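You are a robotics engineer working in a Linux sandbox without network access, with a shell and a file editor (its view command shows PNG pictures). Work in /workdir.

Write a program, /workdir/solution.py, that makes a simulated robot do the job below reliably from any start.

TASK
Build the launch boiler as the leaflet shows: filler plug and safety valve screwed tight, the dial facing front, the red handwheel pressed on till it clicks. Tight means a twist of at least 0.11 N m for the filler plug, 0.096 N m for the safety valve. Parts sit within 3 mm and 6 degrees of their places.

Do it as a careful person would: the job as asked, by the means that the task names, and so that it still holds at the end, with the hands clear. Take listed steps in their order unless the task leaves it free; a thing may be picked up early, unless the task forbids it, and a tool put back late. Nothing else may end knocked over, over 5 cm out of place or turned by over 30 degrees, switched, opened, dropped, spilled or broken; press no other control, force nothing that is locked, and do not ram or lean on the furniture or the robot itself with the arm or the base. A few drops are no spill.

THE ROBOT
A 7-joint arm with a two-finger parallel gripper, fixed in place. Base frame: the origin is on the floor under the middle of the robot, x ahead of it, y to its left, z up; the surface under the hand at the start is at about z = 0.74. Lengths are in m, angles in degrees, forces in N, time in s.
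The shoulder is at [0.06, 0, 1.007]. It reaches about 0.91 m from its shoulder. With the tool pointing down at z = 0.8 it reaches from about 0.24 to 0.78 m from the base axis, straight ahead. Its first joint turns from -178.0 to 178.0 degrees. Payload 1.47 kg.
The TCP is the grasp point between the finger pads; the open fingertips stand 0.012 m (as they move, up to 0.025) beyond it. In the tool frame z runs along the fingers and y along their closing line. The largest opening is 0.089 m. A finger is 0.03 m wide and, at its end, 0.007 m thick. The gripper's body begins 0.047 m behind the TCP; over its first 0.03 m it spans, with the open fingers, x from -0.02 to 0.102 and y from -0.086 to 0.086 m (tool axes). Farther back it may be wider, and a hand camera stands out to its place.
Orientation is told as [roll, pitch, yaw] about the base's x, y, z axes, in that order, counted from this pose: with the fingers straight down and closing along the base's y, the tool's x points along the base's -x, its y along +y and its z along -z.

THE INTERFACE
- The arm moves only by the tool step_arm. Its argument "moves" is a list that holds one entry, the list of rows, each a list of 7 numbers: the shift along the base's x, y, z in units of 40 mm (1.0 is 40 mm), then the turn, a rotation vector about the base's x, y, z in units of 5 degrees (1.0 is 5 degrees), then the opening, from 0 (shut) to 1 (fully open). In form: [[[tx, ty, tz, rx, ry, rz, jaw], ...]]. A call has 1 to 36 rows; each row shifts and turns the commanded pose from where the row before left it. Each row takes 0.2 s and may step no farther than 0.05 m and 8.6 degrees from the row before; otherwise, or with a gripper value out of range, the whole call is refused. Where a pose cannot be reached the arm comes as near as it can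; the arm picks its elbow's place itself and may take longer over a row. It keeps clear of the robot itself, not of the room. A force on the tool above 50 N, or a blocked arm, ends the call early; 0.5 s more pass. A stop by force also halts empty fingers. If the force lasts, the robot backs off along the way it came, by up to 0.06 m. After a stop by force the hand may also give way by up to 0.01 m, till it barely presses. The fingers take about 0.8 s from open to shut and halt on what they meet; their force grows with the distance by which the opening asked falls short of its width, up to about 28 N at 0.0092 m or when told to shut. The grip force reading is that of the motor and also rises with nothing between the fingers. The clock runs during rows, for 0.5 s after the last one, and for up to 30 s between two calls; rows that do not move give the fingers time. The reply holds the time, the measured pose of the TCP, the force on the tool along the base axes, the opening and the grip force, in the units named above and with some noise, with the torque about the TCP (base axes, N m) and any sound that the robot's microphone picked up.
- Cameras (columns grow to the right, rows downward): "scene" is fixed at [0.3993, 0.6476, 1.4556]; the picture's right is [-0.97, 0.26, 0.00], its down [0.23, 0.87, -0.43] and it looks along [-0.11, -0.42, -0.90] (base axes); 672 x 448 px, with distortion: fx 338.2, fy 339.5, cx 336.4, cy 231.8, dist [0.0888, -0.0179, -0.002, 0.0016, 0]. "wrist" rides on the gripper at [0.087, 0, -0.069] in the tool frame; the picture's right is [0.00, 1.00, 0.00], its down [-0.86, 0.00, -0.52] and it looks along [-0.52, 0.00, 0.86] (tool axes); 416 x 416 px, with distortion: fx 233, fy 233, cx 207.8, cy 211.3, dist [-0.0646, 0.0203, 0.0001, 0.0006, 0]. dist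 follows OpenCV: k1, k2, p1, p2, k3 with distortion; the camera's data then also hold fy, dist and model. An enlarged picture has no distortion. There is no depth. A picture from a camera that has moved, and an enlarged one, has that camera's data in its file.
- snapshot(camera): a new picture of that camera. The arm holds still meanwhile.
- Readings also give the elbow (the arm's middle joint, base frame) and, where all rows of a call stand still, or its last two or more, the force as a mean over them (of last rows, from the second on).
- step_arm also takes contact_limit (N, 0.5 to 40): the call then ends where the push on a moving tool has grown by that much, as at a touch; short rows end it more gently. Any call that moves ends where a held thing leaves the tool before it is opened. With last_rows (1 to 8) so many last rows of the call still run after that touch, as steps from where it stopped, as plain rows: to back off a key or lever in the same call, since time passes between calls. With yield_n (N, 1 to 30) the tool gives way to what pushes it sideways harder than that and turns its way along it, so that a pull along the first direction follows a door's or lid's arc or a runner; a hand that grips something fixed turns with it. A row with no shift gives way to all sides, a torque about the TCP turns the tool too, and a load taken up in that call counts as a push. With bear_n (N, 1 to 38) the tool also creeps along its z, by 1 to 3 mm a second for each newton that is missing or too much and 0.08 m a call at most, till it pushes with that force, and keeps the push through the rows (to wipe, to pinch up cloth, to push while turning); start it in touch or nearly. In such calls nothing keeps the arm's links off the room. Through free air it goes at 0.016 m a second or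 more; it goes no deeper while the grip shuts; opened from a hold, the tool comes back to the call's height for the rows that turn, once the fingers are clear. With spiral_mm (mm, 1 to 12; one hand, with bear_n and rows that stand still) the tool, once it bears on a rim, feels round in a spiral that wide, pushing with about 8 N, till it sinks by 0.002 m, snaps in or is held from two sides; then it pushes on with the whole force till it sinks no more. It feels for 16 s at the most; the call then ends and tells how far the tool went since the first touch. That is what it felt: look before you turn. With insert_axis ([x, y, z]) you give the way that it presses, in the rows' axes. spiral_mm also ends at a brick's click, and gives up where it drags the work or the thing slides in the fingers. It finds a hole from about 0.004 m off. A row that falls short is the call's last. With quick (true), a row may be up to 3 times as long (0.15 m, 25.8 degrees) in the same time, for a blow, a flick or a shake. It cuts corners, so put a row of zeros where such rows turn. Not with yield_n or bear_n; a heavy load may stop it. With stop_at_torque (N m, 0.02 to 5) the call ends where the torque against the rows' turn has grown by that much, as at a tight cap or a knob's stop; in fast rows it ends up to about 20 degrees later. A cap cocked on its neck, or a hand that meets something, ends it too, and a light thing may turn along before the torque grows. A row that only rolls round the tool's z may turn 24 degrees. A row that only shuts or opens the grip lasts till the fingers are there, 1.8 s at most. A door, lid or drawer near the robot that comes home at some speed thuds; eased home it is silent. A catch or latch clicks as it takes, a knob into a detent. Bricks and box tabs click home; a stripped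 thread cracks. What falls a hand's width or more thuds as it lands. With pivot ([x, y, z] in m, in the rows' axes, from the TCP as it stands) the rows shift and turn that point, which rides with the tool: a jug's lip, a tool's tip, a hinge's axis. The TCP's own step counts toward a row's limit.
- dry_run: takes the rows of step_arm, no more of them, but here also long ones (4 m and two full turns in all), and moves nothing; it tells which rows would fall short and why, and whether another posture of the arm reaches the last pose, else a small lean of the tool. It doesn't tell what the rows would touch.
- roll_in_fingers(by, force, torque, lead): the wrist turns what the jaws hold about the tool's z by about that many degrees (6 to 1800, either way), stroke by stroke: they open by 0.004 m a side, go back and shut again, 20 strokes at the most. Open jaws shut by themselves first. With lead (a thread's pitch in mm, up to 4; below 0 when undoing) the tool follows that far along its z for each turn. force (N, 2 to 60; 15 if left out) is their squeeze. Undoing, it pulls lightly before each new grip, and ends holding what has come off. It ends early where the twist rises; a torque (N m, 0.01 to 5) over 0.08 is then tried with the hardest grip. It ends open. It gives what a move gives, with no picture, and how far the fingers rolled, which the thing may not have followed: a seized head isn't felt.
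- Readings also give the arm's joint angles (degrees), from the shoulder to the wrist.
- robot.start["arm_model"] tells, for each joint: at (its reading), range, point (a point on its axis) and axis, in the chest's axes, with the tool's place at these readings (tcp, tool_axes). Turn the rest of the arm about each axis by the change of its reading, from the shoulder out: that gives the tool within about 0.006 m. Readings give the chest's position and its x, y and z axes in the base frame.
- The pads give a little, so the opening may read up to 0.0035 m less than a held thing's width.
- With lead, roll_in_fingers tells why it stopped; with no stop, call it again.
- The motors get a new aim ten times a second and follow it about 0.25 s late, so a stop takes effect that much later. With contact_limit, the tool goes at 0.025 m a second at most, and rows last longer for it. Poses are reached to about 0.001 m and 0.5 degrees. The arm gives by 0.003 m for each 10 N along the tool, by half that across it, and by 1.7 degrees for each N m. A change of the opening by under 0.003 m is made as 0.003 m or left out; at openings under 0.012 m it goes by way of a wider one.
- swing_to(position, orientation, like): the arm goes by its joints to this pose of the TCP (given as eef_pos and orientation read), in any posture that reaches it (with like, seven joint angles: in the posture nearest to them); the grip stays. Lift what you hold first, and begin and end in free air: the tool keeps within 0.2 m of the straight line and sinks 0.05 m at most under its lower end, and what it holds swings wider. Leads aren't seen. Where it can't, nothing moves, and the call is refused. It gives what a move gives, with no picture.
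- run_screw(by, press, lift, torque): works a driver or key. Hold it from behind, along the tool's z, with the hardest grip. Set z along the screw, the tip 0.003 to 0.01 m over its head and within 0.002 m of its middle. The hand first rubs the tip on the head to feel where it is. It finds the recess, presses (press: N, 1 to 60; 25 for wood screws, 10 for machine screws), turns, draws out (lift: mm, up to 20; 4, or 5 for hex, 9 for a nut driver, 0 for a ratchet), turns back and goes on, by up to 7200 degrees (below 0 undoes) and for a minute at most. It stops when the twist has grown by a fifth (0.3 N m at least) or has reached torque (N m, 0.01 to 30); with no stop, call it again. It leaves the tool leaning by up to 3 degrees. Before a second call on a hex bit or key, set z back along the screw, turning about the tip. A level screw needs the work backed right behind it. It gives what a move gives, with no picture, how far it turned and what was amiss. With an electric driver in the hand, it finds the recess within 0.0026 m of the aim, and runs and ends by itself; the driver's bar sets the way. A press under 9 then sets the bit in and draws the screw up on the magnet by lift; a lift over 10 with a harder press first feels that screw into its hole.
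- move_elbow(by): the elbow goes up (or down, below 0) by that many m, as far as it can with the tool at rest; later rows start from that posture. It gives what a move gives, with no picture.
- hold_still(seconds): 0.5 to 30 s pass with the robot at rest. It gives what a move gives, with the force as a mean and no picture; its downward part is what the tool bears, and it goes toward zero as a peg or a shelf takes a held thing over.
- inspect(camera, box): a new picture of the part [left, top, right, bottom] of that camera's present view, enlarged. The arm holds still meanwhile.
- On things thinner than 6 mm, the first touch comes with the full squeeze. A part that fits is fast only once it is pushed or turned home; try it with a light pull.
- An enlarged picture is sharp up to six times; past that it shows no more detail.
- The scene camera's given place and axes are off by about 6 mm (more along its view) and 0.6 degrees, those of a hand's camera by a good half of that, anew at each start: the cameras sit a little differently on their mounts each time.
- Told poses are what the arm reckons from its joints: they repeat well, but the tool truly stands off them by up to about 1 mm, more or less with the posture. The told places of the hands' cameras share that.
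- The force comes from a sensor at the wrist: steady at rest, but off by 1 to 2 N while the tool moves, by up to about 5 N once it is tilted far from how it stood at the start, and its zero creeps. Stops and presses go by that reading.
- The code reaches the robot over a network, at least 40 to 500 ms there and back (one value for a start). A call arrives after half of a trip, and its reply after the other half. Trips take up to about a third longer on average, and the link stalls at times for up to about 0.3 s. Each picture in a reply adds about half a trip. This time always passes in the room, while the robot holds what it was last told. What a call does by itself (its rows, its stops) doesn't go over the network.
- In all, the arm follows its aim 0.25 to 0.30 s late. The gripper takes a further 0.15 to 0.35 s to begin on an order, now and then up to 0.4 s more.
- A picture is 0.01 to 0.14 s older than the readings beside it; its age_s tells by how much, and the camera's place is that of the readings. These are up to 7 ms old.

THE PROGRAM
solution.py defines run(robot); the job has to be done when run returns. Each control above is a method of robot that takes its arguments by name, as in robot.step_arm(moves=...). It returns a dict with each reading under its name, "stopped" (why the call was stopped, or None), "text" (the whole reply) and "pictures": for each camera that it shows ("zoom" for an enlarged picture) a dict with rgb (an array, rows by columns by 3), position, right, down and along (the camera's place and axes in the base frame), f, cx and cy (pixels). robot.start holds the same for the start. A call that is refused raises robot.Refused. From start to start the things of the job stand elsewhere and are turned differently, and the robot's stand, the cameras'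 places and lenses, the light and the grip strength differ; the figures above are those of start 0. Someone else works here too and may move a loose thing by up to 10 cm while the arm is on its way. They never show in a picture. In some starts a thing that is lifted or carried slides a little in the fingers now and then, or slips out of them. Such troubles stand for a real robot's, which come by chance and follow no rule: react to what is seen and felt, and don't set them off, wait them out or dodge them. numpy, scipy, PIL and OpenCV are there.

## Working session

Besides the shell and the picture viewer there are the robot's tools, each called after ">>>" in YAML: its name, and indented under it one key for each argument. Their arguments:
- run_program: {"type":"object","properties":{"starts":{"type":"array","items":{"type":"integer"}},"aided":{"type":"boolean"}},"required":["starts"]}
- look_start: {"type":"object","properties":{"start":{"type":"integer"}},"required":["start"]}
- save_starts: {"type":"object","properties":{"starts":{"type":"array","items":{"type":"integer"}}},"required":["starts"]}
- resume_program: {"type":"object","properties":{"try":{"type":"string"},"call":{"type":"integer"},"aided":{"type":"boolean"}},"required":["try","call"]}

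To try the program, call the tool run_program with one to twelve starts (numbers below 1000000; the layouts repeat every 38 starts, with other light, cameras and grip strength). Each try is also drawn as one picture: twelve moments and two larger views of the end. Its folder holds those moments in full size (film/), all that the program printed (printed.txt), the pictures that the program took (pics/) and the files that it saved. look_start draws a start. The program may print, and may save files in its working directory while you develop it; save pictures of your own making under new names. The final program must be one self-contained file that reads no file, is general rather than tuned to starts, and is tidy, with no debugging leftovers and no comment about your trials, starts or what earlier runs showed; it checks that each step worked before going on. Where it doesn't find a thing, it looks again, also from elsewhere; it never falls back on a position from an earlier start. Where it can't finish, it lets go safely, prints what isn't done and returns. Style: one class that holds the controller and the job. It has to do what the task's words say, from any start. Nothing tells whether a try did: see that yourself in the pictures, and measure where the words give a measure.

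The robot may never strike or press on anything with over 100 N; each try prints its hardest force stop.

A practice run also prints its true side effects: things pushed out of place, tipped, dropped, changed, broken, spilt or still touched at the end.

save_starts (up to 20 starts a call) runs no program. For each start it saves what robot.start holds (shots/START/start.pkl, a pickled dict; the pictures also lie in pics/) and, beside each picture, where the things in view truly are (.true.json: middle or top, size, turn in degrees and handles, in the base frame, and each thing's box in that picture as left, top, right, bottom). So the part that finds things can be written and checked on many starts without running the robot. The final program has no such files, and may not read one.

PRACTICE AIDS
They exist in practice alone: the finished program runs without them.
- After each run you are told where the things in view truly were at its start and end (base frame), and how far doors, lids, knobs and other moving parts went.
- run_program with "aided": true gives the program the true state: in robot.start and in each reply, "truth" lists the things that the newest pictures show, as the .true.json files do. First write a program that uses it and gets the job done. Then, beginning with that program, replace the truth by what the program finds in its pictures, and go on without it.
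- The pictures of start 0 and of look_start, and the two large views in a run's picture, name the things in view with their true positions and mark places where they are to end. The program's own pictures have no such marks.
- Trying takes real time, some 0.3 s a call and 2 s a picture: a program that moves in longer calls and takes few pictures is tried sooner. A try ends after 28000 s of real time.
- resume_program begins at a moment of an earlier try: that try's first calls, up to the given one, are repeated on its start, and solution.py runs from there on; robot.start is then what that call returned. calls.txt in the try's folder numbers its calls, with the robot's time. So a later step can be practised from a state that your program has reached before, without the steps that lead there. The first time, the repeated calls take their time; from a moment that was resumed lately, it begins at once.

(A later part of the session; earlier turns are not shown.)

View /workdir/v/a.png

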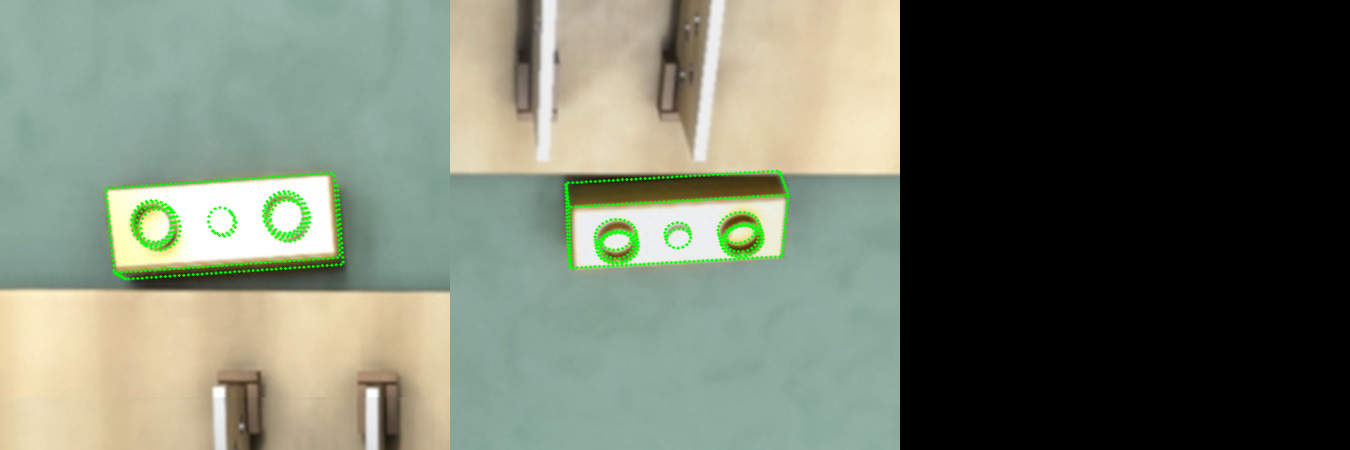

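```bash
cd /workdir && (timeout 900 python3 t27.py 0 14 bend > o1.txt 2>&1 &) ; (timeout 900 python3 t27.py 5 14 bend > o2.txt 2>&1 &) ; cat dev/run_all.py dev/run_drop.py dev/run_many.py; cat dev/keep.py; cat src/30_vision.py
```

```text
def run(robot):
    logged(robot, BoilerBuilder.build)


def drop_it(rng):
    def drop(b, part):
        seat = b.seat(part)[:3, 3]
        here = (b.tool @ part.grip)[:3, 3]
        share = rng.choice([0, 0, rng.uniform(0, 0.5), rng.uniform(0.3, 0.95)])
        up = rng.uniform(0, 50) if share == 0 else max(20, b.table + (150 if share > 0.5 else 110) - here[2])
        goal = pose((seat - here) * (1, 1, 0) * share + Z * up) @ b.tool
        try:
            if share: b.travel(goal)
            else: b.follow([goal], step=12)
        except Setback:
            pass
        if b.held is None: return
        b.say('DROP', part.name, b.where(b.tool @ part.grip))
        b.opening = min(OPEN, b.width + 8)
        b.step(b.rows_to([pose(rng.normal(size=3) * (4, 4, 0) * k) @ b.aim for k in (0, 1, 2)], b.aim))
        b.lose_load()
    return drop


def run(robot):
    rng = np.random.default_rng(int(robot.start['pictures']['scene']['rgb'].astype(int).sum()))
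    def job(b):
        names = [*rng.choice(EARLY, NE, replace=False), *rng.choice(LATE, NL, replace=False)]
        b.drops = {str(name): [drop_it(rng)] for name in names}
        print('[', 'drops', list(b.drops))
        b.build()
    logged(robot, job)


EARLY, NE = ['burner', 'wick 1', 'wick 2', 'saddle 1', 'saddle 2', 'shield 1', 'shield 2', 'barrel'], 2
LATE, NL = ['plug', 'valve', 'dome', 'dial', 'wheel', 'separator', 'separator top', 'bend', 'funnel', 'funnel top'], 3


def drop_it(rng):
    def drop(b, part):
        seat = b.seat(part)[:3, 3]
        here = (b.tool @ part.grip)[:3, 3]
        share = rng.choice([0, 0, rng.uniform(0, 0.5), rng.uniform(0.3, 0.95)])
        up = rng.uniform(0, 50) if share == 0 else max(20, b.table + (150 if share > 0.5 else 110) - here[2])
        goal = pose((seat - here) * (1, 1, 0) * share + Z * up) @ b.tool
        try:
            if share: b.travel(goal)
            else: b.follow([goal], step=12)
        except Setback:
            if b.held is None: raise
            if b.tool[2, 3] > b.table + 250: return
        b.say('DROP', part.name, b.where(b.tool @ part.grip))
        b.opening = min(OPEN, b.width + 8)
        b.step(b.rows_to([pose(rng.normal(size=3) * (4, 4, 0) * k) @ b.aim for k in (0, 1, 2)], b.aim))
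        b.lose_load()
    return drop


def run(robot):
    rng = np.random.default_rng(int(robot.start['pictures']['scene']['rgb'].astype(int).sum()))
    def job(b):
        w = np.array(list(WEIGHTS.values()), float)
        b.drops = {}
        for name in rng.choice(list(WEIGHTS), COUNT, p=w / w.sum()): b.drops.setdefault(str(name), []).append(drop_it(rng))
        print('[', 'drops', {k: len(v) for k, v in b.drops.items()})
        skipped, todo = [], b.unfinished
        b.unfinished = lambda: [n for n in todo() if n not in skipped]
        try:
            while True:
                try:
                    return b.build()
                except Setback as setback:
                    print('GAVE UP', setback)
                    name = b.unfinished()[0]
                    if name in ('barrel', 'saddle 1', 'saddle 2') or 'bedplate' in str(setback): raise
                    gone = [name] + [n for n in HOSTS if HOSTS[n] == name] + ['bend'] * name.startswith('sep')
                    skipped += gone
                    if b.things[name].T is None: b.things[name].T = shift(z=-500); b.things[name].last_seen = None
                    b.find_bedplate = b.survey = lambda: None
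        finally:
            b.unfinished = todo
    logged(robot, job)


COUNT = 9
WEIGHTS = {'burner': 1, 'wick 1': 0.7, 'wick 2': 0.7, 'saddle 1': 1, 'saddle 2': 1, 'shield 1': 1, 'shield 2': 1.2, 'barrel': 1, 'plug': 1, 'valve': 1,
           'dome': 1, 'dial': 1.3, 'wheel': 1, 'separator': 1, 'separator top': 1, 'bend': 3, 'funnel': 1, 'funnel top': 1}

    def keep(self, view, picture):
        import pickle
        p = dict(picture); p['rgb'] = cv2.imencode('.jpg', p['rgb'].clip(0, 255).astype(np.uint8), [cv2.IMWRITE_JPEG_QUALITY, 96, cv2.IMWRITE_JPEG_SAMPLING_FACTOR, cv2.IMWRITE_JPEG_SAMPLING_FACTOR_444])[1].ravel()
        self.kept = getattr(self, 'kept', -1) + 1
        pickle.dump(dict(picture=p, n=self.kept, tool=view.tool, width=view.width, tag=getattr(self, 'tag', ''), lens=self.lens, mount=self.mount, time=self.reply['time'],
                         truth=self.robot.truth, things={n: t.T for n, t in self.things.items()}, held=self.held and (self.held.name, self.held.grip)), open('log.pkl', 'ab'))

    def mishap(self, part, plan):
        drops = getattr(self, 'drops', {}).get(part.name)
        if drops and plan.spin is not None:
            part.tries = part.searches = 0; part.tried_holds.clear()
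            drops.pop(0)(self, part)

    def dump(self, **more):
        import pickle
        pickle.dump(dict(lens=self.lens, mount=self.mount, table=self.table, wood=getattr(self, 'wood', None), things={n: t.T for n, t in self.things.items()}, start={k: v for k, v in self.robot.start.items() if k != 'pictures'}, **more), open('log.pkl', 'ab'))

    def say(self, *what):
        print('[%d %.0fs p%d]' % (self.robot.calls, self.reply['time'], getattr(self, 'kept', 0)), *what)

    def where(self, T, raw=False):
        if not raw: T = inverse(self.things['board'].T) @ T
        v = rotation_vector(T)
        return '(%.1f %.1f %.1f | %.1f %.1f %.1f)' % (*T[:3, 3], *(v if raw else (angle_between(T[:3, 2], Z), heading(T[:3, 2]), heading(T[:3, 0]))))

    def checkpoint(self, name):
        import pickle, time
        pickle.dump(dict(checkpoint=name, call=self.robot.calls, state=dict(wood=self.wood)), open('log.pkl', 'ab'))
        import resource
        self.say('== done', name, 'cpu %.0f' % time.process_time(), 'rss %.0f' % (resource.getrusage(0).ru_maxrss / 1024))


class Counted:
    def __init__(self, robot): self._r = robot; self.calls = 0; self.truth = None; self.start = robot.start; self.Refused = robot.Refused
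    def __getattr__(self, name):
        f = getattr(self._r, name)
        def call(**k):
            self.calls += 1
            r = f(**k)
            if 'truth' in r: self.truth = r['truth']
            return r
        return call


def logged(robot, job):
    import contextlib, traceback
    np.set_printoptions(precision=2, suppress=True, linewidth=200)
    b = BoilerBuilder(Counted(robot))
    with open('log.txt', 'w', buffering=1) as f, contextlib.redirect_stdout(f):
        try:
            job(b)
        except Setback as setback:
            print(setback)
        except Exception:
            print('CRASH ' + traceback.format_exc()[-700:])
        b.dump()
        b.finish()
    print('; '.join('%s x%d' % (l.strip(), n) if n > 1 else l.strip() for l, n in Counter(l for l in open('log.txt') if l[0] != '[' and l[:4] != 'lens').items()), b.robot.calls)
# ------------------------------------------------------------------ pictures

PACKING = {np.dtype(np.uint8): 255, np.dtype(np.int16): 4096}


def stitched(tiles):
    """Enlarged pictures from one place, evened out in brightness and joined into one."""
    f = tiles[0]['f']
    spans = [((np.array([(0, 0), t['rgb'].shape[1::-1]]) - (t['cx'], t['cy'])) * f / t['f']) for t in tiles]
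    low, high = np.min(spans, axis=(0, 1)), np.max(spans, axis=(0, 1))
    rgb = np.zeros((*np.round(high - low).astype(int)[::-1], 3), np.float32)
    for tile, span in zip(tiles, spans):
        part = cv2.warpAffine(tile['rgb'].astype(np.float32), np.c_[np.eye(2) * f / tile['f'], span[0] - low],
                              rgb.shape[1::-1], borderValue=(np.nan,) * 3)
        both = (rgb[..., 1] > 0) & (part[..., 1] > 20) & (part[..., 1] < 230)
        if both.sum() > 200:
            part *= np.median(rgb[both, 1] / part[both, 1])
        rgb = np.where(np.isnan(part), rgb, part)
    return {**tiles[0], 'rgb': rgb, 'cx': -low[0], 'cy': -low[1]}


def packed(image, kind=np.uint8):
    """An image in whole numbers, which take less room; `sample` reads it back."""
    return np.rint(image * PACKING[np.dtype(kind)]).astype(kind)


def make_view(picture, lens):
    """An undistorted picture with its camera; `lens` is the correction to the camera's told pose."""
    told = pose(np.array(picture['position']) * 1000,
                Rotation.from_matrix(np.array([picture[k] for k in ('right', 'down', 'along')]).T).as_matrix())
    rgb = cv2.GaussianBlur(picture['rgb'].astype(np.float32), (0, 0), 0.7)
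    red, green, blue = np.log(rgb + 25).transpose(2, 0, 1)
    tones = packed(np.dstack([(red + green + blue) / 3, 1.5 * (red - green), 1.2 * (green - blue)]), np.int16)
    return SimpleNamespace(filled=rgb.max(2) > 0, tones=tones, told=told, T=told @ lens, f=picture['f'],
                           centre=np.array([picture['cx'], picture['cy']]), size=np.array(rgb.shape[1::-1]),
                           blockers=[], open=None, paints=None, play=1e-4)


def project(view, points):
    p = (np.asarray(points) - view.T[:3, 3]) @ view.T[:3, :3]
    return p[..., :2] / np.maximum(p[..., 2:], 1.0) * view.f + view.centre


def onto_level(view, pixels, height):
    """Where the rays through the pixels meet a level plane."""
    pixels = np.asarray(pixels, float)
    rays = np.concatenate([(pixels - view.centre) / view.f, np.ones_like(pixels[..., :1])], -1) @ view.T[:3, :3].T
    return view.T[:3, 3] + rays * (height - view.T[2, 3]) / np.minimum(rays[..., 2:], -1e-3)


def in_sight(view, points, margin=3):
    pixels = project(view, points)
    seen = ((pixels > margin) & (pixels < view.size - 1 - margin)).all(1)
    for shape, T in view.blockers:
        back = inverse(T)
        eye, p = moved(back, view.T[:3, 3]), moved(back, points)
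        near = seen & (np.linalg.norm(np.cross(unit(p - eye), shape.middle - eye), axis=1) < shape.reach)
        if near.any():
            seen[near] = ~hidden(shape, eye, p[near])
    return seen


def sample(image, pixels):
    pixels = pixels.astype(np.float32)
    values = cv2.remap(image, pixels[..., 0], pixels[..., 1], cv2.INTER_LINEAR, borderMode=cv2.BORDER_REPLICATE)
    return values / np.float32(PACKING[image.dtype])


def edges_in_view(shape, T, view):
    points, tangents = visible_edges(shape, moved(inverse(T), view.T[:3, 3]))
    world = moved(T, points)
    slant = np.linalg.norm(np.cross(tangents @ T[:3, :3].T, unit(world - view.T[:3, 3])), axis=1)
    seen = in_sight(view, world) & (slant > 0.25)
    return points[seen], tangents[seen]


def common_shift(merit, across):
    """The one shift in the picture, in steps of the search lines, that brings most of the model onto edges."""
    half = merit.shape[1] // 2
    shifts = np.mgrid[-half:half + 1, -half:half + 1].reshape(2, -1).T
    shifts = shifts[np.linalg.norm(shifts, axis=1) <= half]
    some = slice(None, None, 1 + len(merit) // 250)
    wide = cv2.GaussianBlur(cv2.dilate(merit[some].astype(np.float32) ** 2, np.ones((1, 3))), (5, 1), 0)
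    total = np.take_along_axis(wide, np.rint(across[some] @ shifts.T).astype(int) + half, 1).mean(0)
    return shifts[(total * (1 - 0.1 * (shifts ** 2).sum(1) / half ** 2)).argmax()]


def match_edges(view, T, points, tangents, reach):
    """Looks across each model edge, up to `reach` mm, for the picture's edge.

    Gives the gaps in mm, their weights, and how the gaps change with the thing's and the camera's pose."""
    C = inverse(view.T) @ T
    p, t = moved(C, points), tangents @ C[:3, :3].T
    pixels = p[:, :2] / p[:, 2:] * view.f + view.centre
    along = unit(t[:, :2] * p[:, 2:] - p[:, :2] * t[:, 2:])
    across = np.c_[-along[:, 1], along[:, 0]]
    pixel_size = p[:, 2] / view.f
    spread = max(reach / np.median(pixel_size), 1.5)
    stride = max(1.0, spread / 16)
    steps = np.arange(-np.ceil(spread / stride) - 2, np.ceil(spread / stride) + 3) * stride
    line = pixels[:, None] + steps[None, :, None] * across[:, None]
    side = max(1.5, min(4.0, 0.5 / np.median(pixel_size))) * along[:, None]
    strips = [sample(view.tones, line + k * side) for k in (-1, 0, 1)]
    strip = sum(strips) / 3
    strength = np.linalg.norm(strip[:, 2:] - strip[:, :-2], axis=2)
    slant = np.linalg.norm(strips[2] - strips[0], axis=2)[:, 1:-1] / np.linalg.norm(side[0])
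    left, here, right = strength[:, :-2], strength[:, 1:-1], strength[:, 2:]
    merit = here / (here + 0.1) * (here >= left) * (here > right) * (slant[:, 1:-1] < 0.6 * here + 0.01)
    off = steps[2:-2] if reach < 2.5 else 2.5 * (steps[2:-2] - (across @ common_shift(merit, across) * stride)[:, None])
    best = (merit * np.exp(-(off / (0.7 * spread)) ** 2)).argmax(1)
    pick = np.arange(len(best)), best
    fine = 0.5 * (right[pick] - left[pick]) / np.maximum(2 * here[pick] - left[pick] - right[pick], 1e-6)
    gaps = (steps[2:-2][best] + np.clip(fine, -0.5, 0.5) * stride) * pixel_size
    push = np.c_[across, -(across * p[:, :2]).sum(1) / p[:, 2]]
    own = push @ C[:3, :3]
    return SimpleNamespace(gaps=gaps, weights=merit[pick], pixel_size=pixel_size,
                           by_thing=np.c_[own, np.cross(points, own)], by_camera=-np.c_[push, np.cross(p, push)])


def robust(match, reach):
    scale = np.maximum(0.35 * reach, 0.6 * match.pixel_size)
    return match.weights / (1 + (match.gaps / scale) ** 2) ** 2


def fit(shape, T, views, reaches=(3, 2, 1.2, 0.7, 0.5), give=(5, 5, 5, 10, 10, 10), about=None):
    """Moves the model onto its edges in the views, and each view sideways as far as its play allows.

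    `give` is the model's freedom (mm, degrees) along its own axes, or along those of the frame `about`."""
    own = np.eye(4) if about is None else inverse(about) @ T
    R = own[:3, :3]
    carry = np.block([[R, np.cross(own[:3, 3], R.T).T], [0 * R, R]]) / np.r_[give[:3], np.radians(give[3:])][:, None]
    stiffness = np.diag(np.r_[np.zeros(6), np.repeat([view.play for view in views], 2) ** -2.0])
    stiffness[:6, :6] = carry.T @ carry
    start, slips = T, np.zeros(2 * len(views))
    for reach in reaches:
        seen = [(view, *edges_in_view(shape, T, view)) for view in views]
        for _ in range(3):
            H, g = stiffness.copy(), -stiffness @ np.r_[departure(start, T), slips]
            for k, (view, points, tangents) in enumerate(seen):
                if len(points) > 5:
                    m, columns = match_edges(view, T, points, tangents, reach), np.r_[0:6, 6 + 2 * k, 7 + 2 * k]
                    J, w = np.c_[m.by_thing, m.by_camera[:, :2]], robust(m, reach) / (0.4 + m.pixel_size) ** 2
                    H[np.ix_(columns, columns)] += (J.T * w) @ J
                    g[columns] += (J.T * w) @ m.gaps
            step = np.linalg.solve(H, g)
            T, slips = nudged(T, step[:6]), slips + step[6:]
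            for view, slip in zip(views, step[6:].reshape(-1, 2)):
                view.T = view.T @ shift(*slip)
    return T


def edge_support(shape, T, views):
    """The share of the model's edges in sight that lie on an edge of the pictures, and their number."""
    found = count = 0
    for view in views:
        points, tangents = edges_in_view(shape, T, view)
        if len(points) > 5:
            m = match_edges(view, T, points, tangents, 0.7)
            found += (np.minimum(m.weights / 0.4, 1) * (abs(m.gaps) < 0.35 + 0.5 * m.pixel_size)).sum()
            count += len(points)
    return found / max(count, 1), count


def fit_lens(things, views, lens, reaches, play=(4.0, 0.5)):
    """Fits the camera's seat on the hand together with the things, each a [shape, pose, views, give] list."""
    for view in views:
        view.T = view.told @ lens
    gives = np.array([np.repeat(play, 3)] + [thing[3] for thing in things], float) * np.repeat((1, np.pi / 180), 3)
    starts = [lens] + [thing[1] for thing in things]
    for reach in reaches:
        seen = [[(view, *edges_in_view(shape, T, view)) for view in own] for shape, T, own, _ in things]
        for _ in range(3):
            H = np.diag(gives.ravel() ** -2)
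            g = -H @ np.concatenate([departure(start, T) for start, T in zip(starts, [lens] + [thing[1] for thing in things])])
            for k, (_, T, _, _) in enumerate(things):
                columns = np.r_[0:6, 6 + 6 * k:12 + 6 * k]
                for view, points, tangents in seen[k]:
                    if len(points) > 5:
                        m = match_edges(view, T, points, tangents, reach)
                        J, w = np.c_[m.by_camera, m.by_thing], robust(m, reach) / (0.2 + m.pixel_size) ** 2
                        H[np.ix_(columns, columns)] += (J.T * w) @ J
                        g[columns] += (J.T * w) @ m.gaps
            step = np.linalg.solve(H, g)
            lens = nudged(lens, step[:6])
            for view in views:
                view.T = view.told @ lens
            for k, thing in enumerate(things):
                thing[1] = nudged(thing[1], step[6 + 6 * k:12 + 6 * k])
    return lens
```

```bash
cd /workdir && ls dev; cat mk.sh; sleep 120; cat o1.txt o2.txt
```

```text
base.py
e1.py
e2.py
e3.py
e4.py
keep.py
resume.py
run_all.py
run_close.py
run_drop.py
run_many.py
run_survey.py
x1.py
x2.py
x3.py
cat src/*.py dev/keep.py ${1:-dev/run_all.py} > solution.py; python -m pyflakes solution.py 2>/dev/null | head; python -c "import ast;ast.parse(open('solution.py').read())"
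```

```bash
cd /workdir && cat dev/resume.py; sleep 200; cat o1.txt o2.txt; ps aux | grep t27 | head -3
```

```text
class Counted:
    def __init__(self, robot): self._r = robot; self.calls = 0; self.start = robot.start; self.Refused = robot.Refused
    def __getattr__(self, name):
        f = getattr(self._r, name)
        def call(**k):
            self.calls += 1
            return f(**k)
        return call


def resumed(robot, run, after):
    import pickle
    np.set_printoptions(precision=2, suppress=True, linewidth=200)
    f = open('/workdir/runs/%s/log.pkl' % run, 'rb')
    while 1:
        c = pickle.load(f)
        if c.get('checkpoint') == after: break
    b = BoilerBuilder.__new__(BoilerBuilder); vars(b).update(c['state']); b.robot = Counted(robot); b.robot.calls = c['call']
    b.things = {n: SimpleNamespace(shape=SHAPES[t['kind']], **t) for n, t in b.things.items()}
    if not hasattr(b, 'camera'): b.camera = pickle.load(open('/workdir/shots/%d/start.pkl' % int(run.split('start')[1]), 'rb'))['pictures']['wrist']
    b.kept = -1
    b.note(b.robot.hold_still(seconds=0.5))
    return b
agent    12485  0.0  0.0   7696  3232 ?        S    06:21   0:00 timeout 900 python3 t27.py 0 14 bend
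agent    12487  0.0  0.0   7696  3268 ?        S    06:21   0:00 timeout 900 python3 t27.py 5 14 bend
```

```bash
cd /workdir && sleep 240; cat o1.txt o2.txt; ps aux | grep 't27.py' | grep -v grep | wc -l
```

```text
0 bend : d[.-1..1] via 4.3/-98/w51 via 6.8/-30/w45 0.9/0/w6 (37s) | d[.-1..1] via 9.7/-98/w45 via 7.6/-30/w45 0.9/0/w6 (20s) | d[-.-1..1] via 3.9/-90/w51 via 7.2/-30/w45 0.9/0/w6 (39s) | d[.-1..1] via 3.9/-90/w51 via 7.2/-30/w45 0.9/0/w6 (28s) | d[-.1..1] via 7.9/90/w51 via 7.2/30/w45 0.9/0/w6 (22s) | d[.1..1] via 8.0/98/w45 via 7.6/30/w45 0.9/0/w6 (20s) | d[-.1..1] via 3.9/90/w51 via 7.2/30/w45 0.9/0/w6 (42s) | d[.-1..1] via 5.8/-98/w45 via 7.2/-30/w45 0.9/0/w6 (17s) | d[.-1..1] via 4.4/0/w51 via 3.7/-90/w51 via 7.2/-30/w45 0.9/0/w6 (42s) | d[.1..1] via 4.1/98/w51 via 6.8/30/w45 0.9/0/w6 (33s) | d[-.1..1] via 4.3/90/w51 via 7.2/30/w45 0.9/0/w6 (40s) | d[.1..1] via 4.7/98/w45 via 7.0/30/w45 0.9/0/w6 (20s) | d[-.-1..1] via 6.0/0/w54 via 3.6/-90/w51 via 7.2/-30/w45 0.9/0/w6 (29s) | d[.1..1] via 4.0/90/w51 via 7.2/30/w45 0.9/0/w6 (36s)
5 bend : d[.-1..1] via 6.0/-98/w45 via 7.9/-30/w45 0.9/0/w6 (28s) | d[-.1..1] via 4.3/98/w51 via 6.8/30/w45 0.9/0/w6 (48s) | d[-.1..1] via 4.4/98/w51 via 7.3/30/w45 0.9/0/w6 (42s) | d[.1..1] via 4.1/98/w51 via 6.8/30/w45 0.9/0/w6 (30s) | d[-.-1..1] via 4.1/-90/w51 via 7.3/-30/w45 0.9/0/w6 (39s) | d[-.-1..1] via 4.6/-98/w45 via 7.6/-30/w45 0.9/0/w6 (27s) | d[.1..1] via 4.1/90/w51 via 7.3/30/w45 0.9/0/w6 (42s) | d[-.-1..1] via 4.0/-90/w51 via 7.3/-30/w45 0.9/0/w6 (38s) | d[-.-1..1] via 4.3/-98/w51 via 6.8/-30/w45 0.9/0/w6 (36s) | d[-.1..1] via 4.6/90/w51 via 7.3/30/w45 0.9/0/w6 (34s) | d[.-1..1] via 4.1/-98/w51 via 6.8/-30/w45 0.9/0/w6 (33s) | d[-.-1..1] via 4.3/-90/w51 via 7.3/-30/w45 0.9/0/w6 (38s) | d[-.1..1] via 4.0/90/w51 via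 7.3/30/w45 0.9/0/w6 (33s) | d[-.1..1] via 4.0/90/w51 via 7.3/30/w45 0.9/0/w6 (29s)
0
```

```bash
cd /workdir && sed -i "s/^COUNT = 9/COUNT = 7/; s/'bend': 3,/'bend': 9,/" dev/run_many.py && sh mk.sh dev/run_many.py && rm -rf src_029 && cp -r src src_029 && tail -4 solution.py; df -h /workdir | tail -1
```

```text
COUNT = 7
WEIGHTS = {'burner': 1, 'wick 1': 0.7, 'wick 2': 0.7, 'saddle 1': 1, 'saddle 2': 1, 'shield 1': 1, 'shield 2': 1.2, 'barrel': 1, 'plug': 1, 'valve': 1,
           'dome': 1, 'dial': 1.3, 'wheel': 1, 'separator': 1, 'separator top': 1, 'bend': 9, 'funnel': 1, 'funnel top': 1}
/dev/vda        252G   16G   66G  20% /
```

>>> run_program:
  starts: [261,262,228,229,230,231,232,233]

```text
start 261: the program ran to its end; ended at 4464 s after 2387 calls; force stops 0; side effects: none; picture: runs/029_start261/film.png
truly, at the start (base frame, m): spirit burner middle [0.269, 0.466, 0.764], turned 5.0 degrees; ceramic wick middle [0.374, 0.508, 0.76], turned -135.0 degrees; black boiler saddle middle [0.43, 0.607, 0.781], turned -45.0 degrees; pierced side shield middle [0.269, 0.566, 0.777], turned -45.0 degrees; ceramic wick middle [0.373, 0.545, 0.76], turned 64.0 degrees; black boiler saddle middle [0.389, 0.648, 0.781], turned -45.0 degrees; pierced side shield middle [0.305, 0.602, 0.777], turned -45.0 degrees; copper boiler barrel middle [0.442, 0.332, 0.793], turned -45.0 degrees; brass steam dome middle [0.662, 0.082, 0.773], turned -85.0 degrees; pressure dial middle [0.709, 0.238, 0.778], turned -45.0 degrees; black funnel middle [0.745, 0.354, 0.792], turned 44.0 degrees; copper funnel top middle [0.636, 0.483, 0.762], turned -71.0 degrees; oil separator middle [0.327, 0.651, 0.783], turned 4.0 degrees; black separator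 top middle [0.544, 0.218, 0.765], turned 139.0 degrees; copper exhaust bend middle [0.606, 0.139, 0.777], turned -45.0 degrees; filler plug middle [0.665, 0.283, 0.765], turned -45.0 degrees
truly, at the end (base frame, m): spirit burner middle [0.516, 0.469, 0.776], turned -45.0 degrees; black boiler saddle middle [0.56, 0.425, 0.793], turned -45.0 degrees; pierced side shield middle [0.494, 0.447, 0.789], turned 135.0 degrees; black boiler saddle middle [0.472, 0.513, 0.793], turned -45.0 degrees; pierced side shield middle [0.538, 0.491, 0.789], turned 135.0 degrees; copper boiler barrel middle [0.526, 0.459, 0.835], turned -45.0 degrees; brass steam dome middle [0.549, 0.436, 0.879], turned 9.0 degrees; pressure dial middle [0.458, 0.527, 0.881], turned -45.0 degrees; black funnel middle [0.58, 0.406, 0.898], turned 113.0 degrees; copper funnel top middle [0.58, 0.406, 0.94], turned -25.0 degrees; oil separator middle [0.626, 0.359, 0.795], turned -82.0 degrees; black separator top middle [0.626, 0.359, 0.832], turned 81.0 degrees; copper exhaust bend middle [0.612, 0.373, 0.861], turned 134.0 degrees; filler plug middle [0.487, 0.499, 0.868], turned 127.0 degrees; safety valve middle [0.519, 0.467, 0.873], turned -104.0 degrees; red handwheel middle [0.549, 0.436, 0.896], turned 54.0 degrees
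the wick 2 slipped out of the fingers; the saddle 2 slipped out of the fingers; the barrel slipped out of the fingers; the valve slipped out of the fingers; the wheel slipped out of the fingers; the wheel did not click x19; GAVE UP the wheel could not be put in its place; the bend slipped out of the fingers x2; the funnel slipped out of the fingers; not done: wheel 2387

start 262: the program ran to its end; ended at 5890 s after 2428 calls; force stops 0; side effects: none; picture: runs/029_start262/film.png
truly, at the start (base frame, m): spirit burner middle [0.082, 0.674, 0.752], turned -131.0 degrees; ceramic wick middle [0.26, 0.522, 0.76], turned -18.0 degrees; black boiler saddle middle [0.324, 0.642, 0.781], turned -45.0 degrees; pierced side shield middle [0.163, 0.601, 0.777], turned -45.0 degrees; ceramic wick middle [0.252, 0.783, 0.76], turned 123.0 degrees; black boiler saddle middle [0.283, 0.683, 0.781], turned -45.0 degrees; pierced side shield middle [0.199, 0.638, 0.777], turned -45.0 degrees; copper boiler barrel middle [0.335, 0.367, 0.793], turned -45.0 degrees; brass steam dome middle [0.75, 0.188, 0.754], turned -145.0 degrees; pressure dial middle [0.603, 0.274, 0.778], turned -45.0 degrees; black funnel middle [0.47, 0.271, 0.792], turned -130.0 degrees; copper funnel top middle [0.565, 0.474, 0.762], turned -25.0 degrees; oil separator middle [0.238, 0.733, 0.783], turned -45.0 degrees; black separator top middle [0.54, 0.211, 0.765], turned 131.0 degrees; copper exhaust bend middle [0.5, 0.175, 0.777], turned -45.0 degrees; filler plug middle [0.559, 0.318, 0.765], turned -45.0 degrees
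truly, at the end (base frame, m): spirit burner middle [0.407, 0.502, 0.776], turned -45.0 degrees; black boiler saddle middle [0.451, 0.458, 0.793], turned -45.0 degrees; pierced side shield middle [0.385, 0.481, 0.789], turned -45.0 degrees; ceramic wick middle [0.423, 0.485, 0.79], turned 178.0 degrees; black boiler saddle middle [0.363, 0.546, 0.793], turned -45.0 degrees; pierced side shield middle [0.429, 0.524, 0.789], turned 135.0 degrees; copper boiler barrel middle [0.417, 0.492, 0.835], turned -45.0 degrees; brass steam dome middle [0.44, 0.469, 0.879], turned -124.0 degrees; pressure dial middle [0.349, 0.56, 0.881], turned -45.0 degrees; black funnel middle [0.471, 0.439, 0.898], turned -50.0 degrees; copper funnel top middle [0.471, 0.439, 0.94], turned 114.0 degrees; oil separator middle [0.517, 0.392, 0.795], turned -50.0 degrees; black separator top middle [0.517, 0.392, 0.832], turned -108.0 degrees; copper exhaust bend middle [0.585, 0.184, 0.757], turned -180.0 degrees; filler plug middle [0.377, 0.532, 0.868], turned 7.0 degrees; safety valve middle [0.41, 0.499, 0.873], turned 145.0 degrees
the wick 2 slipped out of the fingers; the saddle 1 slipped out of the fingers; the plug slipped out of the fingers; the valve slipped out of the fingers; the bend slipped out of the fingers; GAVE UP the bend could not be put in its place; not done: bend 2428

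start 228: the program ran to its end; ended at 5095 s after 2498 calls; force stops 0; side effects: none; picture: runs/029_start228/film.png
truly, at the start (base frame, m): spirit burner middle [0.067, 0.491, 0.764], turned 10.0 degrees; ceramic wick middle [-0.01, 0.638, 0.748], turned -92.0 degrees; black boiler saddle middle [0.253, 0.642, 0.781], turned -45.0 degrees; pierced side shield middle [0.092, 0.601, 0.777], turned -45.0 degrees; ceramic wick middle [0.036, 0.62, 0.76], turned -162.0 degrees; black boiler saddle middle [0.212, 0.683, 0.781], turned -45.0 degrees; pierced side shield middle [0.129, 0.638, 0.777], turned -45.0 degrees; copper boiler barrel middle [0.265, 0.367, 0.793], turned -45.0 degrees; brass steam dome middle [0.566, 0.159, 0.773], turned 4.0 degrees; pressure dial middle [0.532, 0.274, 0.778], turned -45.0 degrees; black funnel middle [0.667, 0.398, 0.753], turned 127.0 degrees; copper funnel top middle [0.467, 0.512, 0.762], turned -167.0 degrees; oil separator middle [0.015, 0.739, 0.758], turned 42.0 degrees; black separator top middle [0.467, 0.231, 0.765], turned 128.0 degrees; copper exhaust bend middle [0.429, 0.175, 0.777], turned -45.0 degrees; filler plug middle [0.488, 0.318, 0.765], turned -45.0 degrees
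truly, at the end (base frame, m): spirit burner middle [0.336, 0.502, 0.776], turned -45.0 degrees; ceramic wick middle [0.319, 0.52, 0.79], turned 104.0 degrees; black boiler saddle middle [0.38, 0.458, 0.793], turned -45.0 degrees; pierced side shield middle [0.314, 0.48, 0.789], turned -45.0 degrees; ceramic wick middle [0.353, 0.486, 0.79], turned -52.0 degrees; black boiler saddle middle [0.293, 0.546, 0.793], turned -45.0 degrees; pierced side shield middle [0.358, 0.524, 0.789], turned -45.0 degrees; copper boiler barrel middle [0.346, 0.492, 0.835], turned -45.0 degrees; brass steam dome middle [0.369, 0.469, 0.879], turned 92.0 degrees; pressure dial middle [0.279, 0.56, 0.881], turned -45.0 degrees; black funnel middle [0.4, 0.438, 0.898], turned 166.0 degrees; copper funnel top middle [0.4, 0.439, 0.94], turned -39.0 degrees; oil separator middle [0.447, 0.392, 0.795], turned 129.0 degrees; black separator top middle [0.447, 0.392, 0.832], turned 108.0 degrees; copper exhaust bend middle [0.516, 0.184, 0.757], turned -135.0 degrees; filler plug middle [0.307, 0.532, 0.868], turned 125.0 degrees
the burner slipped out of the fingers; the shield 1 slipped out of the fingers; the arm did not get there: no clear way; the separator top slipped out of the fingers; the bend slipped out of the fingers x3; GAVE UP the bend could not be put in its place; the funnel top slipped out of the fingers; not done: bend 2498

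start 229: the program ran to its end; ended at 5972 s after 2676 calls; force stops 0; side effects: none; picture: runs/029_start229/film.png
truly, at the start (base frame, m): spirit burner middle [0.291, 0.315, 0.764], turned -167.0 degrees; ceramic wick middle [0.399, 0.124, 0.76], turned -135.0 degrees; black boiler saddle middle [0.533, 0.175, 0.781], turned -90.0 degrees; pierced side shield middle [0.39, 0.26, 0.777], turned -90.0 degrees; ceramic wick middle [0.276, 0.239, 0.746], turned 91.0 degrees; black boiler saddle middle [0.533, 0.233, 0.781], turned -90.0 degrees; pierced side shield middle [0.442, 0.26, 0.777], turned -90.0 degrees; copper boiler barrel middle [0.347, -0.027, 0.793], turned -90.0 degrees; brass steam dome middle [0.388, -0.352, 0.773], turned 54.0 degrees; pressure dial middle [0.47, -0.283, 0.778], turned -90.0 degrees; black funnel middle [0.587, -0.209, 0.792], turned 37.0 degrees; copper funnel top middle [0.581, -0.148, 0.762], turned -84.0 degrees; oil separator middle [0.327, 0.138, 0.783], turned 125.0 degrees; black separator top middle [0.586, -0.058, 0.765], turned -59.0 degrees; copper exhaust bend middle [0.327, -0.28, 0.777], turned -90.0 degrees; filler plug middle [0.47, -0.22, 0.765], turned -90.0 degrees
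truly, at the end (base frame, m): spirit burner middle [0.493, 0.017, 0.776], turned 90.0 degrees; black boiler saddle middle [0.493, -0.045, 0.793], turned -90.0 degrees; pierced side shield middle [0.462, 0.017, 0.789], turned -90.0 degrees; black boiler saddle middle [0.493, 0.079, 0.793], turned -90.0 degrees; copper boiler barrel middle [0.493, 0.003, 0.835], turned -89.0 degrees; brass steam dome middle [0.494, -0.03, 0.879], turned 167.0 degrees; pressure dial middle [0.492, 0.099, 0.881], turned -90.0 degrees; black funnel middle [0.494, -0.073, 0.898], turned 144.0 degrees; copper funnel top middle [0.494, -0.073, 0.94], turned 157.0 degrees; oil separator middle [0.494, -0.139, 0.795], turned -39.0 degrees; black separator top middle [0.494, -0.139, 0.832], turned 6.0 degrees; copper exhaust bend middle [0.392, -0.334, 0.757], turned 135.0 degrees; filler plug middle [0.493, 0.059, 0.868], turned 105.0 degrees; safety valve middle [0.493, 0.013, 0.873], turned -29.0 degrees; red handwheel middle [0.494, -0.03, 0.896], turned 103.0 degrees; grey boiler bedplate middle [0.493, -0.025, 0.763], turned -90.0 degrees
the burner slipped out of the fingers; the wick 2 slipped out of the fingers; the separator top slipped out of the fingers; the bend slipped out of the fingers x5; GAVE UP the bend could not be put in its place; not done: bend 2676

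start 230: the program ran to its end; ended at 3766 s after 1781 calls; force stops 0; side effects: none; picture: runs/029_start230/film.png
truly, at the start (base frame, m): spirit burner middle [0.12, 0.479, 0.76], turned 150.0 degrees; ceramic wick middle [0.214, 0.436, 0.76], turned 126.0 degrees; black boiler saddle middle [0.324, 0.642, 0.781], turned -45.0 degrees; pierced side shield middle [0.163, 0.601, 0.777], turned -45.0 degrees; ceramic wick middle [0.274, 0.595, 0.76], turned 35.0 degrees; black boiler saddle middle [0.283, 0.683, 0.781], turned -45.0 degrees; pierced side shield middle [0.199, 0.638, 0.777], turned -45.0 degrees; copper boiler barrel middle [0.335, 0.367, 0.793], turned -45.0 degrees; brass steam dome middle [0.79, 0.337, 0.754], turned 120.0 degrees; pressure dial middle [0.603, 0.274, 0.778], turned -45.0 degrees; black funnel middle [0.53, 0.204, 0.792], turned 81.0 degrees; copper funnel top middle [0.598, 0.358, 0.762], turned 155.0 degrees; oil separator middle [0.262, 0.757, 0.783], turned -49.0 degrees; black separator top middle [0.45, 0.23, 0.765], turned 179.0 degrees; copper exhaust bend middle [0.5, 0.175, 0.777], turned -45.0 degrees; filler plug middle [0.559, 0.318, 0.765], turned -45.0 degrees
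truly, at the end (base frame, m): spirit burner middle [0.407, 0.502, 0.776], turned 135.0 degrees; ceramic wick middle [0.39, 0.519, 0.79], turned -18.0 degrees; black boiler saddle middle [0.451, 0.459, 0.793], turned -45.0 degrees; pierced side shield middle [0.385, 0.481, 0.789], turned -45.0 degrees; ceramic wick middle [0.424, 0.485, 0.79], turned 20.0 degrees; black boiler saddle middle [0.363, 0.546, 0.793], turned -45.0 degrees; pierced side shield middle [0.43, 0.524, 0.789], turned 135.0 degrees; copper boiler barrel middle [0.418, 0.493, 0.835], turned -45.0 degrees; brass steam dome middle [0.441, 0.47, 0.879], turned -72.0 degrees; pressure dial middle [0.349, 0.56, 0.881], turned -44.0 degrees; black funnel middle [0.471, 0.44, 0.898], turned -65.0 degrees; copper funnel top middle [0.472, 0.44, 0.94], turned -125.0 degrees; oil separator middle [0.279, 0.87, 0.758], turned -63.0 degrees; black separator top middle [0.451, 0.23, 0.765], turned 179.0 degrees; copper exhaust bend middle [0.5, 0.175, 0.777], turned -45.0 degrees; filler plug middle [0.377, 0.533, 0.868], turned 155.0 degrees
the wick 2 slipped out of the fingers; the saddle 1 slipped out of the fingers; the shield 2 slipped out of the fingers; the shield 2 does not sit in its place; the barrel slipped out of the fingers; the separator slipped out of the fingers x2; no place to look from x2; there is no grip for the separator x18; GAVE UP the separator could not be put in its place; not done: separator, separator top, bend 1781

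start 231: the program ran to its end; ended at 5867 s after 2897 calls; force stops 0; side effects: none; picture: runs/029_start231/film.png
truly, at the start (base frame, m): spirit burner middle [0.053, 0.493, 0.764], turned -135.0 degrees; ceramic wick middle [0.051, 0.55, 0.76], turned -178.0 degrees; black boiler saddle middle [0.289, 0.607, 0.781], turned -45.0 degrees; pierced side shield middle [0.127, 0.566, 0.777], turned -45.0 degrees; ceramic wick middle [0.221, 0.681, 0.76], turned -88.0 degrees; black boiler saddle middle [0.247, 0.648, 0.781], turned -45.0 degrees; pierced side shield middle [0.164, 0.602, 0.777], turned -45.0 degrees; copper boiler barrel middle [0.3, 0.332, 0.793], turned -45.0 degrees; brass steam dome middle [0.607, 0.051, 0.755], turned 45.0 degrees; pressure dial middle [0.544, 0.238, 0.778], turned -170.0 degrees; black funnel middle [0.434, 0.264, 0.792], turned -164.0 degrees; copper funnel top middle [0.684, 0.376, 0.75], turned 144.0 degrees; oil separator middle [0.173, 0.724, 0.783], turned -121.0 degrees; black separator top middle [0.403, 0.204, 0.765], turned 135.0 degrees; copper exhaust bend middle [0.465, 0.139, 0.777], turned -45.0 degrees; filler plug middle [0.523, 0.283, 0.765], turned -45.0 degrees
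truly, at the end (base frame, m): spirit burner middle [0.372, 0.467, 0.776], turned 135.0 degrees; black boiler saddle middle [0.416, 0.424, 0.793], turned 135.0 degrees; pierced side shield middle [0.35, 0.445, 0.789], turned 135.0 degrees; ceramic wick middle [0.388, 0.451, 0.79], turned -9.0 degrees; black boiler saddle middle [0.328, 0.511, 0.793], turned -45.0 degrees; pierced side shield middle [0.394, 0.489, 0.789], turned 135.0 degrees; copper boiler barrel middle [0.382, 0.457, 0.835], turned -44.0 degrees; brass steam dome middle [0.405, 0.435, 0.879], turned -67.0 degrees; pressure dial middle [0.313, 0.525, 0.881], turned -44.0 degrees; black funnel middle [0.436, 0.404, 0.898], turned -86.0 degrees; copper funnel top middle [0.436, 0.405, 0.94], turned -22.0 degrees; oil separator middle [0.482, 0.357, 0.795], turned -105.0 degrees; black separator top middle [0.482, 0.357, 0.832], turned 162.0 degrees; copper exhaust bend middle [0.55, 0.147, 0.757], turned -135.0 degrees; filler plug middle [0.342, 0.497, 0.868], turned 163.0 degrees; safety valve middle [0.375, 0.465, 0.874], turned 141.0 degrees
the burner slipped out of the fingers; the wick 2 slipped out of the fingers; the saddle 1 slipped out of the fingers; the saddle 2 slipped out of the fingers; the shield 2 slipped out of the fingers; the barrel slipped out of the fingers; the plug slipped out of the fingers; the dial slipped out of the fingers; the separator top slipped out of the fingers; the bend slipped out of the fingers x2; the fingers met something on the way to the bend; GAVE UP the bend could not be put in its place; not done: bend 2897

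start 232: the program ran to its end; ended at 5367 s after 2749 calls; force stops 0; side effects: none; picture: runs/029_start232/film.png
truly, at the start (base frame, m): spirit burner middle [0.25, 0.39, 0.764], turned -31.0 degrees; ceramic wick middle [0.301, 0.336, 0.76], turned 132.0 degrees; black boiler saddle middle [0.43, 0.536, 0.781], turned -45.0 degrees; pierced side shield middle [0.269, 0.495, 0.777], turned -45.0 degrees; ceramic wick middle [0.372, 0.395, 0.76], turned -34.0 degrees; black boiler saddle middle [0.389, 0.577, 0.781], turned -45.0 degrees; pierced side shield middle [0.305, 0.532, 0.777], turned -45.0 degrees; copper boiler barrel middle [0.442, 0.261, 0.793], turned -45.0 degrees; brass steam dome middle [0.851, 0.097, 0.754], turned 42.0 degrees; pressure dial middle [0.709, 0.168, 0.778], turned -45.0 degrees; black funnel middle [0.628, 0.429, 0.792], turned -168.0 degrees; copper funnel top middle [0.71, 0.384, 0.752], turned 130.0 degrees; oil separator middle [0.361, 0.638, 0.783], turned 82.0 degrees; black separator top middle [0.783, 0.261, 0.765], turned 114.0 degrees; copper exhaust bend middle [0.606, 0.069, 0.777], turned -45.0 degrees; filler plug middle [0.665, 0.212, 0.765], turned -45.0 degrees
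truly, at the end (base frame, m): spirit burner middle [0.514, 0.396, 0.776], turned 135.0 degrees; black boiler saddle middle [0.558, 0.352, 0.793], turned 135.0 degrees; pierced side shield middle [0.492, 0.374, 0.789], turned 135.0 degrees; black boiler saddle middle [0.469, 0.44, 0.793], turned -45.0 degrees; copper boiler barrel middle [0.524, 0.386, 0.835], turned -45.0 degrees; brass steam dome middle [0.547, 0.363, 0.879], turned 156.0 degrees; pressure dial middle [0.456, 0.453, 0.881], turned -45.0 degrees; black funnel middle [0.578, 0.333, 0.898], turned -102.0 degrees; copper funnel top middle [0.578, 0.333, 0.94], turned -176.0 degrees; oil separator middle [0.624, 0.286, 0.795], turned -39.0 degrees; black separator top middle [0.624, 0.286, 0.832], turned -3.0 degrees; copper exhaust bend middle [0.691, 0.08, 0.757], turned 180.0 degrees; filler plug middle [0.484, 0.425, 0.868], turned 46.0 degrees; safety valve middle [0.517, 0.393, 0.873], turned -159.0 degrees; red handwheel middle [0.547, 0.363, 0.896], turned 82.0 degrees; grey boiler bedplate middle [0.543, 0.367, 0.763], turned -45.0 degrees
the saddle 1 slipped out of the fingers; the shield 1 slipped out of the fingers; the separator top slipped out of the fingers; the bend slipped out of the fingers x6; GAVE UP the bend could not be put in its place; not done: bend 2749

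start 233: the program ran to its end; ended at 7680 s after 3455 calls; force stops 0; side effects: none; picture: runs/029_start233/film.png
truly, at the start (base frame, m): spirit burner middle [0.063, 0.645, 0.76], turned -114.0 degrees; ceramic wick middle [0.313, 0.764, 0.748], turned 75.0 degrees; black boiler saddle middle [0.324, 0.642, 0.781], turned -45.0 degrees; pierced side shield middle [0.163, 0.601, 0.777], turned -45.0 degrees; ceramic wick middle [0.126, 0.542, 0.76], turned -134.0 degrees; black boiler saddle middle [0.283, 0.683, 0.781], turned -45.0 degrees; pierced side shield middle [0.199, 0.638, 0.777], turned -45.0 degrees; copper boiler barrel middle [0.335, 0.367, 0.793], turned -45.0 degrees; brass steam dome middle [0.564, 0.22, 0.773], turned 125.0 degrees; pressure dial middle [0.603, 0.274, 0.778], turned -45.0 degrees; black funnel middle [0.618, 0.362, 0.792], turned -90.0 degrees; copper funnel top middle [0.715, 0.415, 0.75], turned -5.0 degrees; oil separator middle [0.205, 0.75, 0.783], turned -74.0 degrees; black separator top middle [0.585, 0.491, 0.759], turned -124.0 degrees; copper exhaust bend middle [0.5, 0.175, 0.777], turned -45.0 degrees; filler plug middle [0.526, 0.299, 0.763], turned 120.0 degrees
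truly, at the end (base frame, m): spirit burner middle [0.41, 0.505, 0.776], turned 135.0 degrees; ceramic wick middle [0.393, 0.522, 0.79], turned -31.0 degrees; black boiler saddle middle [0.453, 0.462, 0.793], turned 135.0 degrees; pierced side shield middle [0.387, 0.483, 0.789], turned 135.0 degrees; ceramic wick middle [0.426, 0.488, 0.79], turned 85.0 degrees; black boiler saddle middle [0.366, 0.549, 0.793], turned -45.0 degrees; pierced side shield middle [0.431, 0.527, 0.789], turned -45.0 degrees; copper boiler barrel middle [0.419, 0.496, 0.835], turned -45.0 degrees; brass steam dome middle [0.443, 0.473, 0.879], turned -102.0 degrees; pressure dial middle [0.351, 0.564, 0.881], turned -45.0 degrees; black funnel middle [0.473, 0.443, 0.898], turned -26.0 degrees; copper funnel top middle [0.473, 0.443, 0.94], turned -139.0 degrees; oil separator middle [0.519, 0.395, 0.795], turned -45.0 degrees; black separator top middle [0.519, 0.395, 0.832], turned -38.0 degrees; copper exhaust bend middle [0.584, 0.184, 0.757], turned 180.0 degrees; filler plug middle [0.38, 0.536, 0.868], turned 88.0 degrees
the wick 2 slipped out of the fingers; the saddle 1 slipped out of the fingers x2; the shield 1 slipped out of the fingers; stopped in row 8: the held thing left the tool; the commanded pose is now the measured one; the plug slipped out of the fingers; stopped in row 22: the held thing left the tool; the commanded pose is now the measured one; the wheel slipped out of the fingers x2; the wheel did not click x16; GAVE UP the wheel could not be put in its place; the bend slipped out of the fingers x3; GAVE UP the bend could not be put in its place; the funnel top slipped out of the fingers x2; not done: wheel, bend 3455
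```

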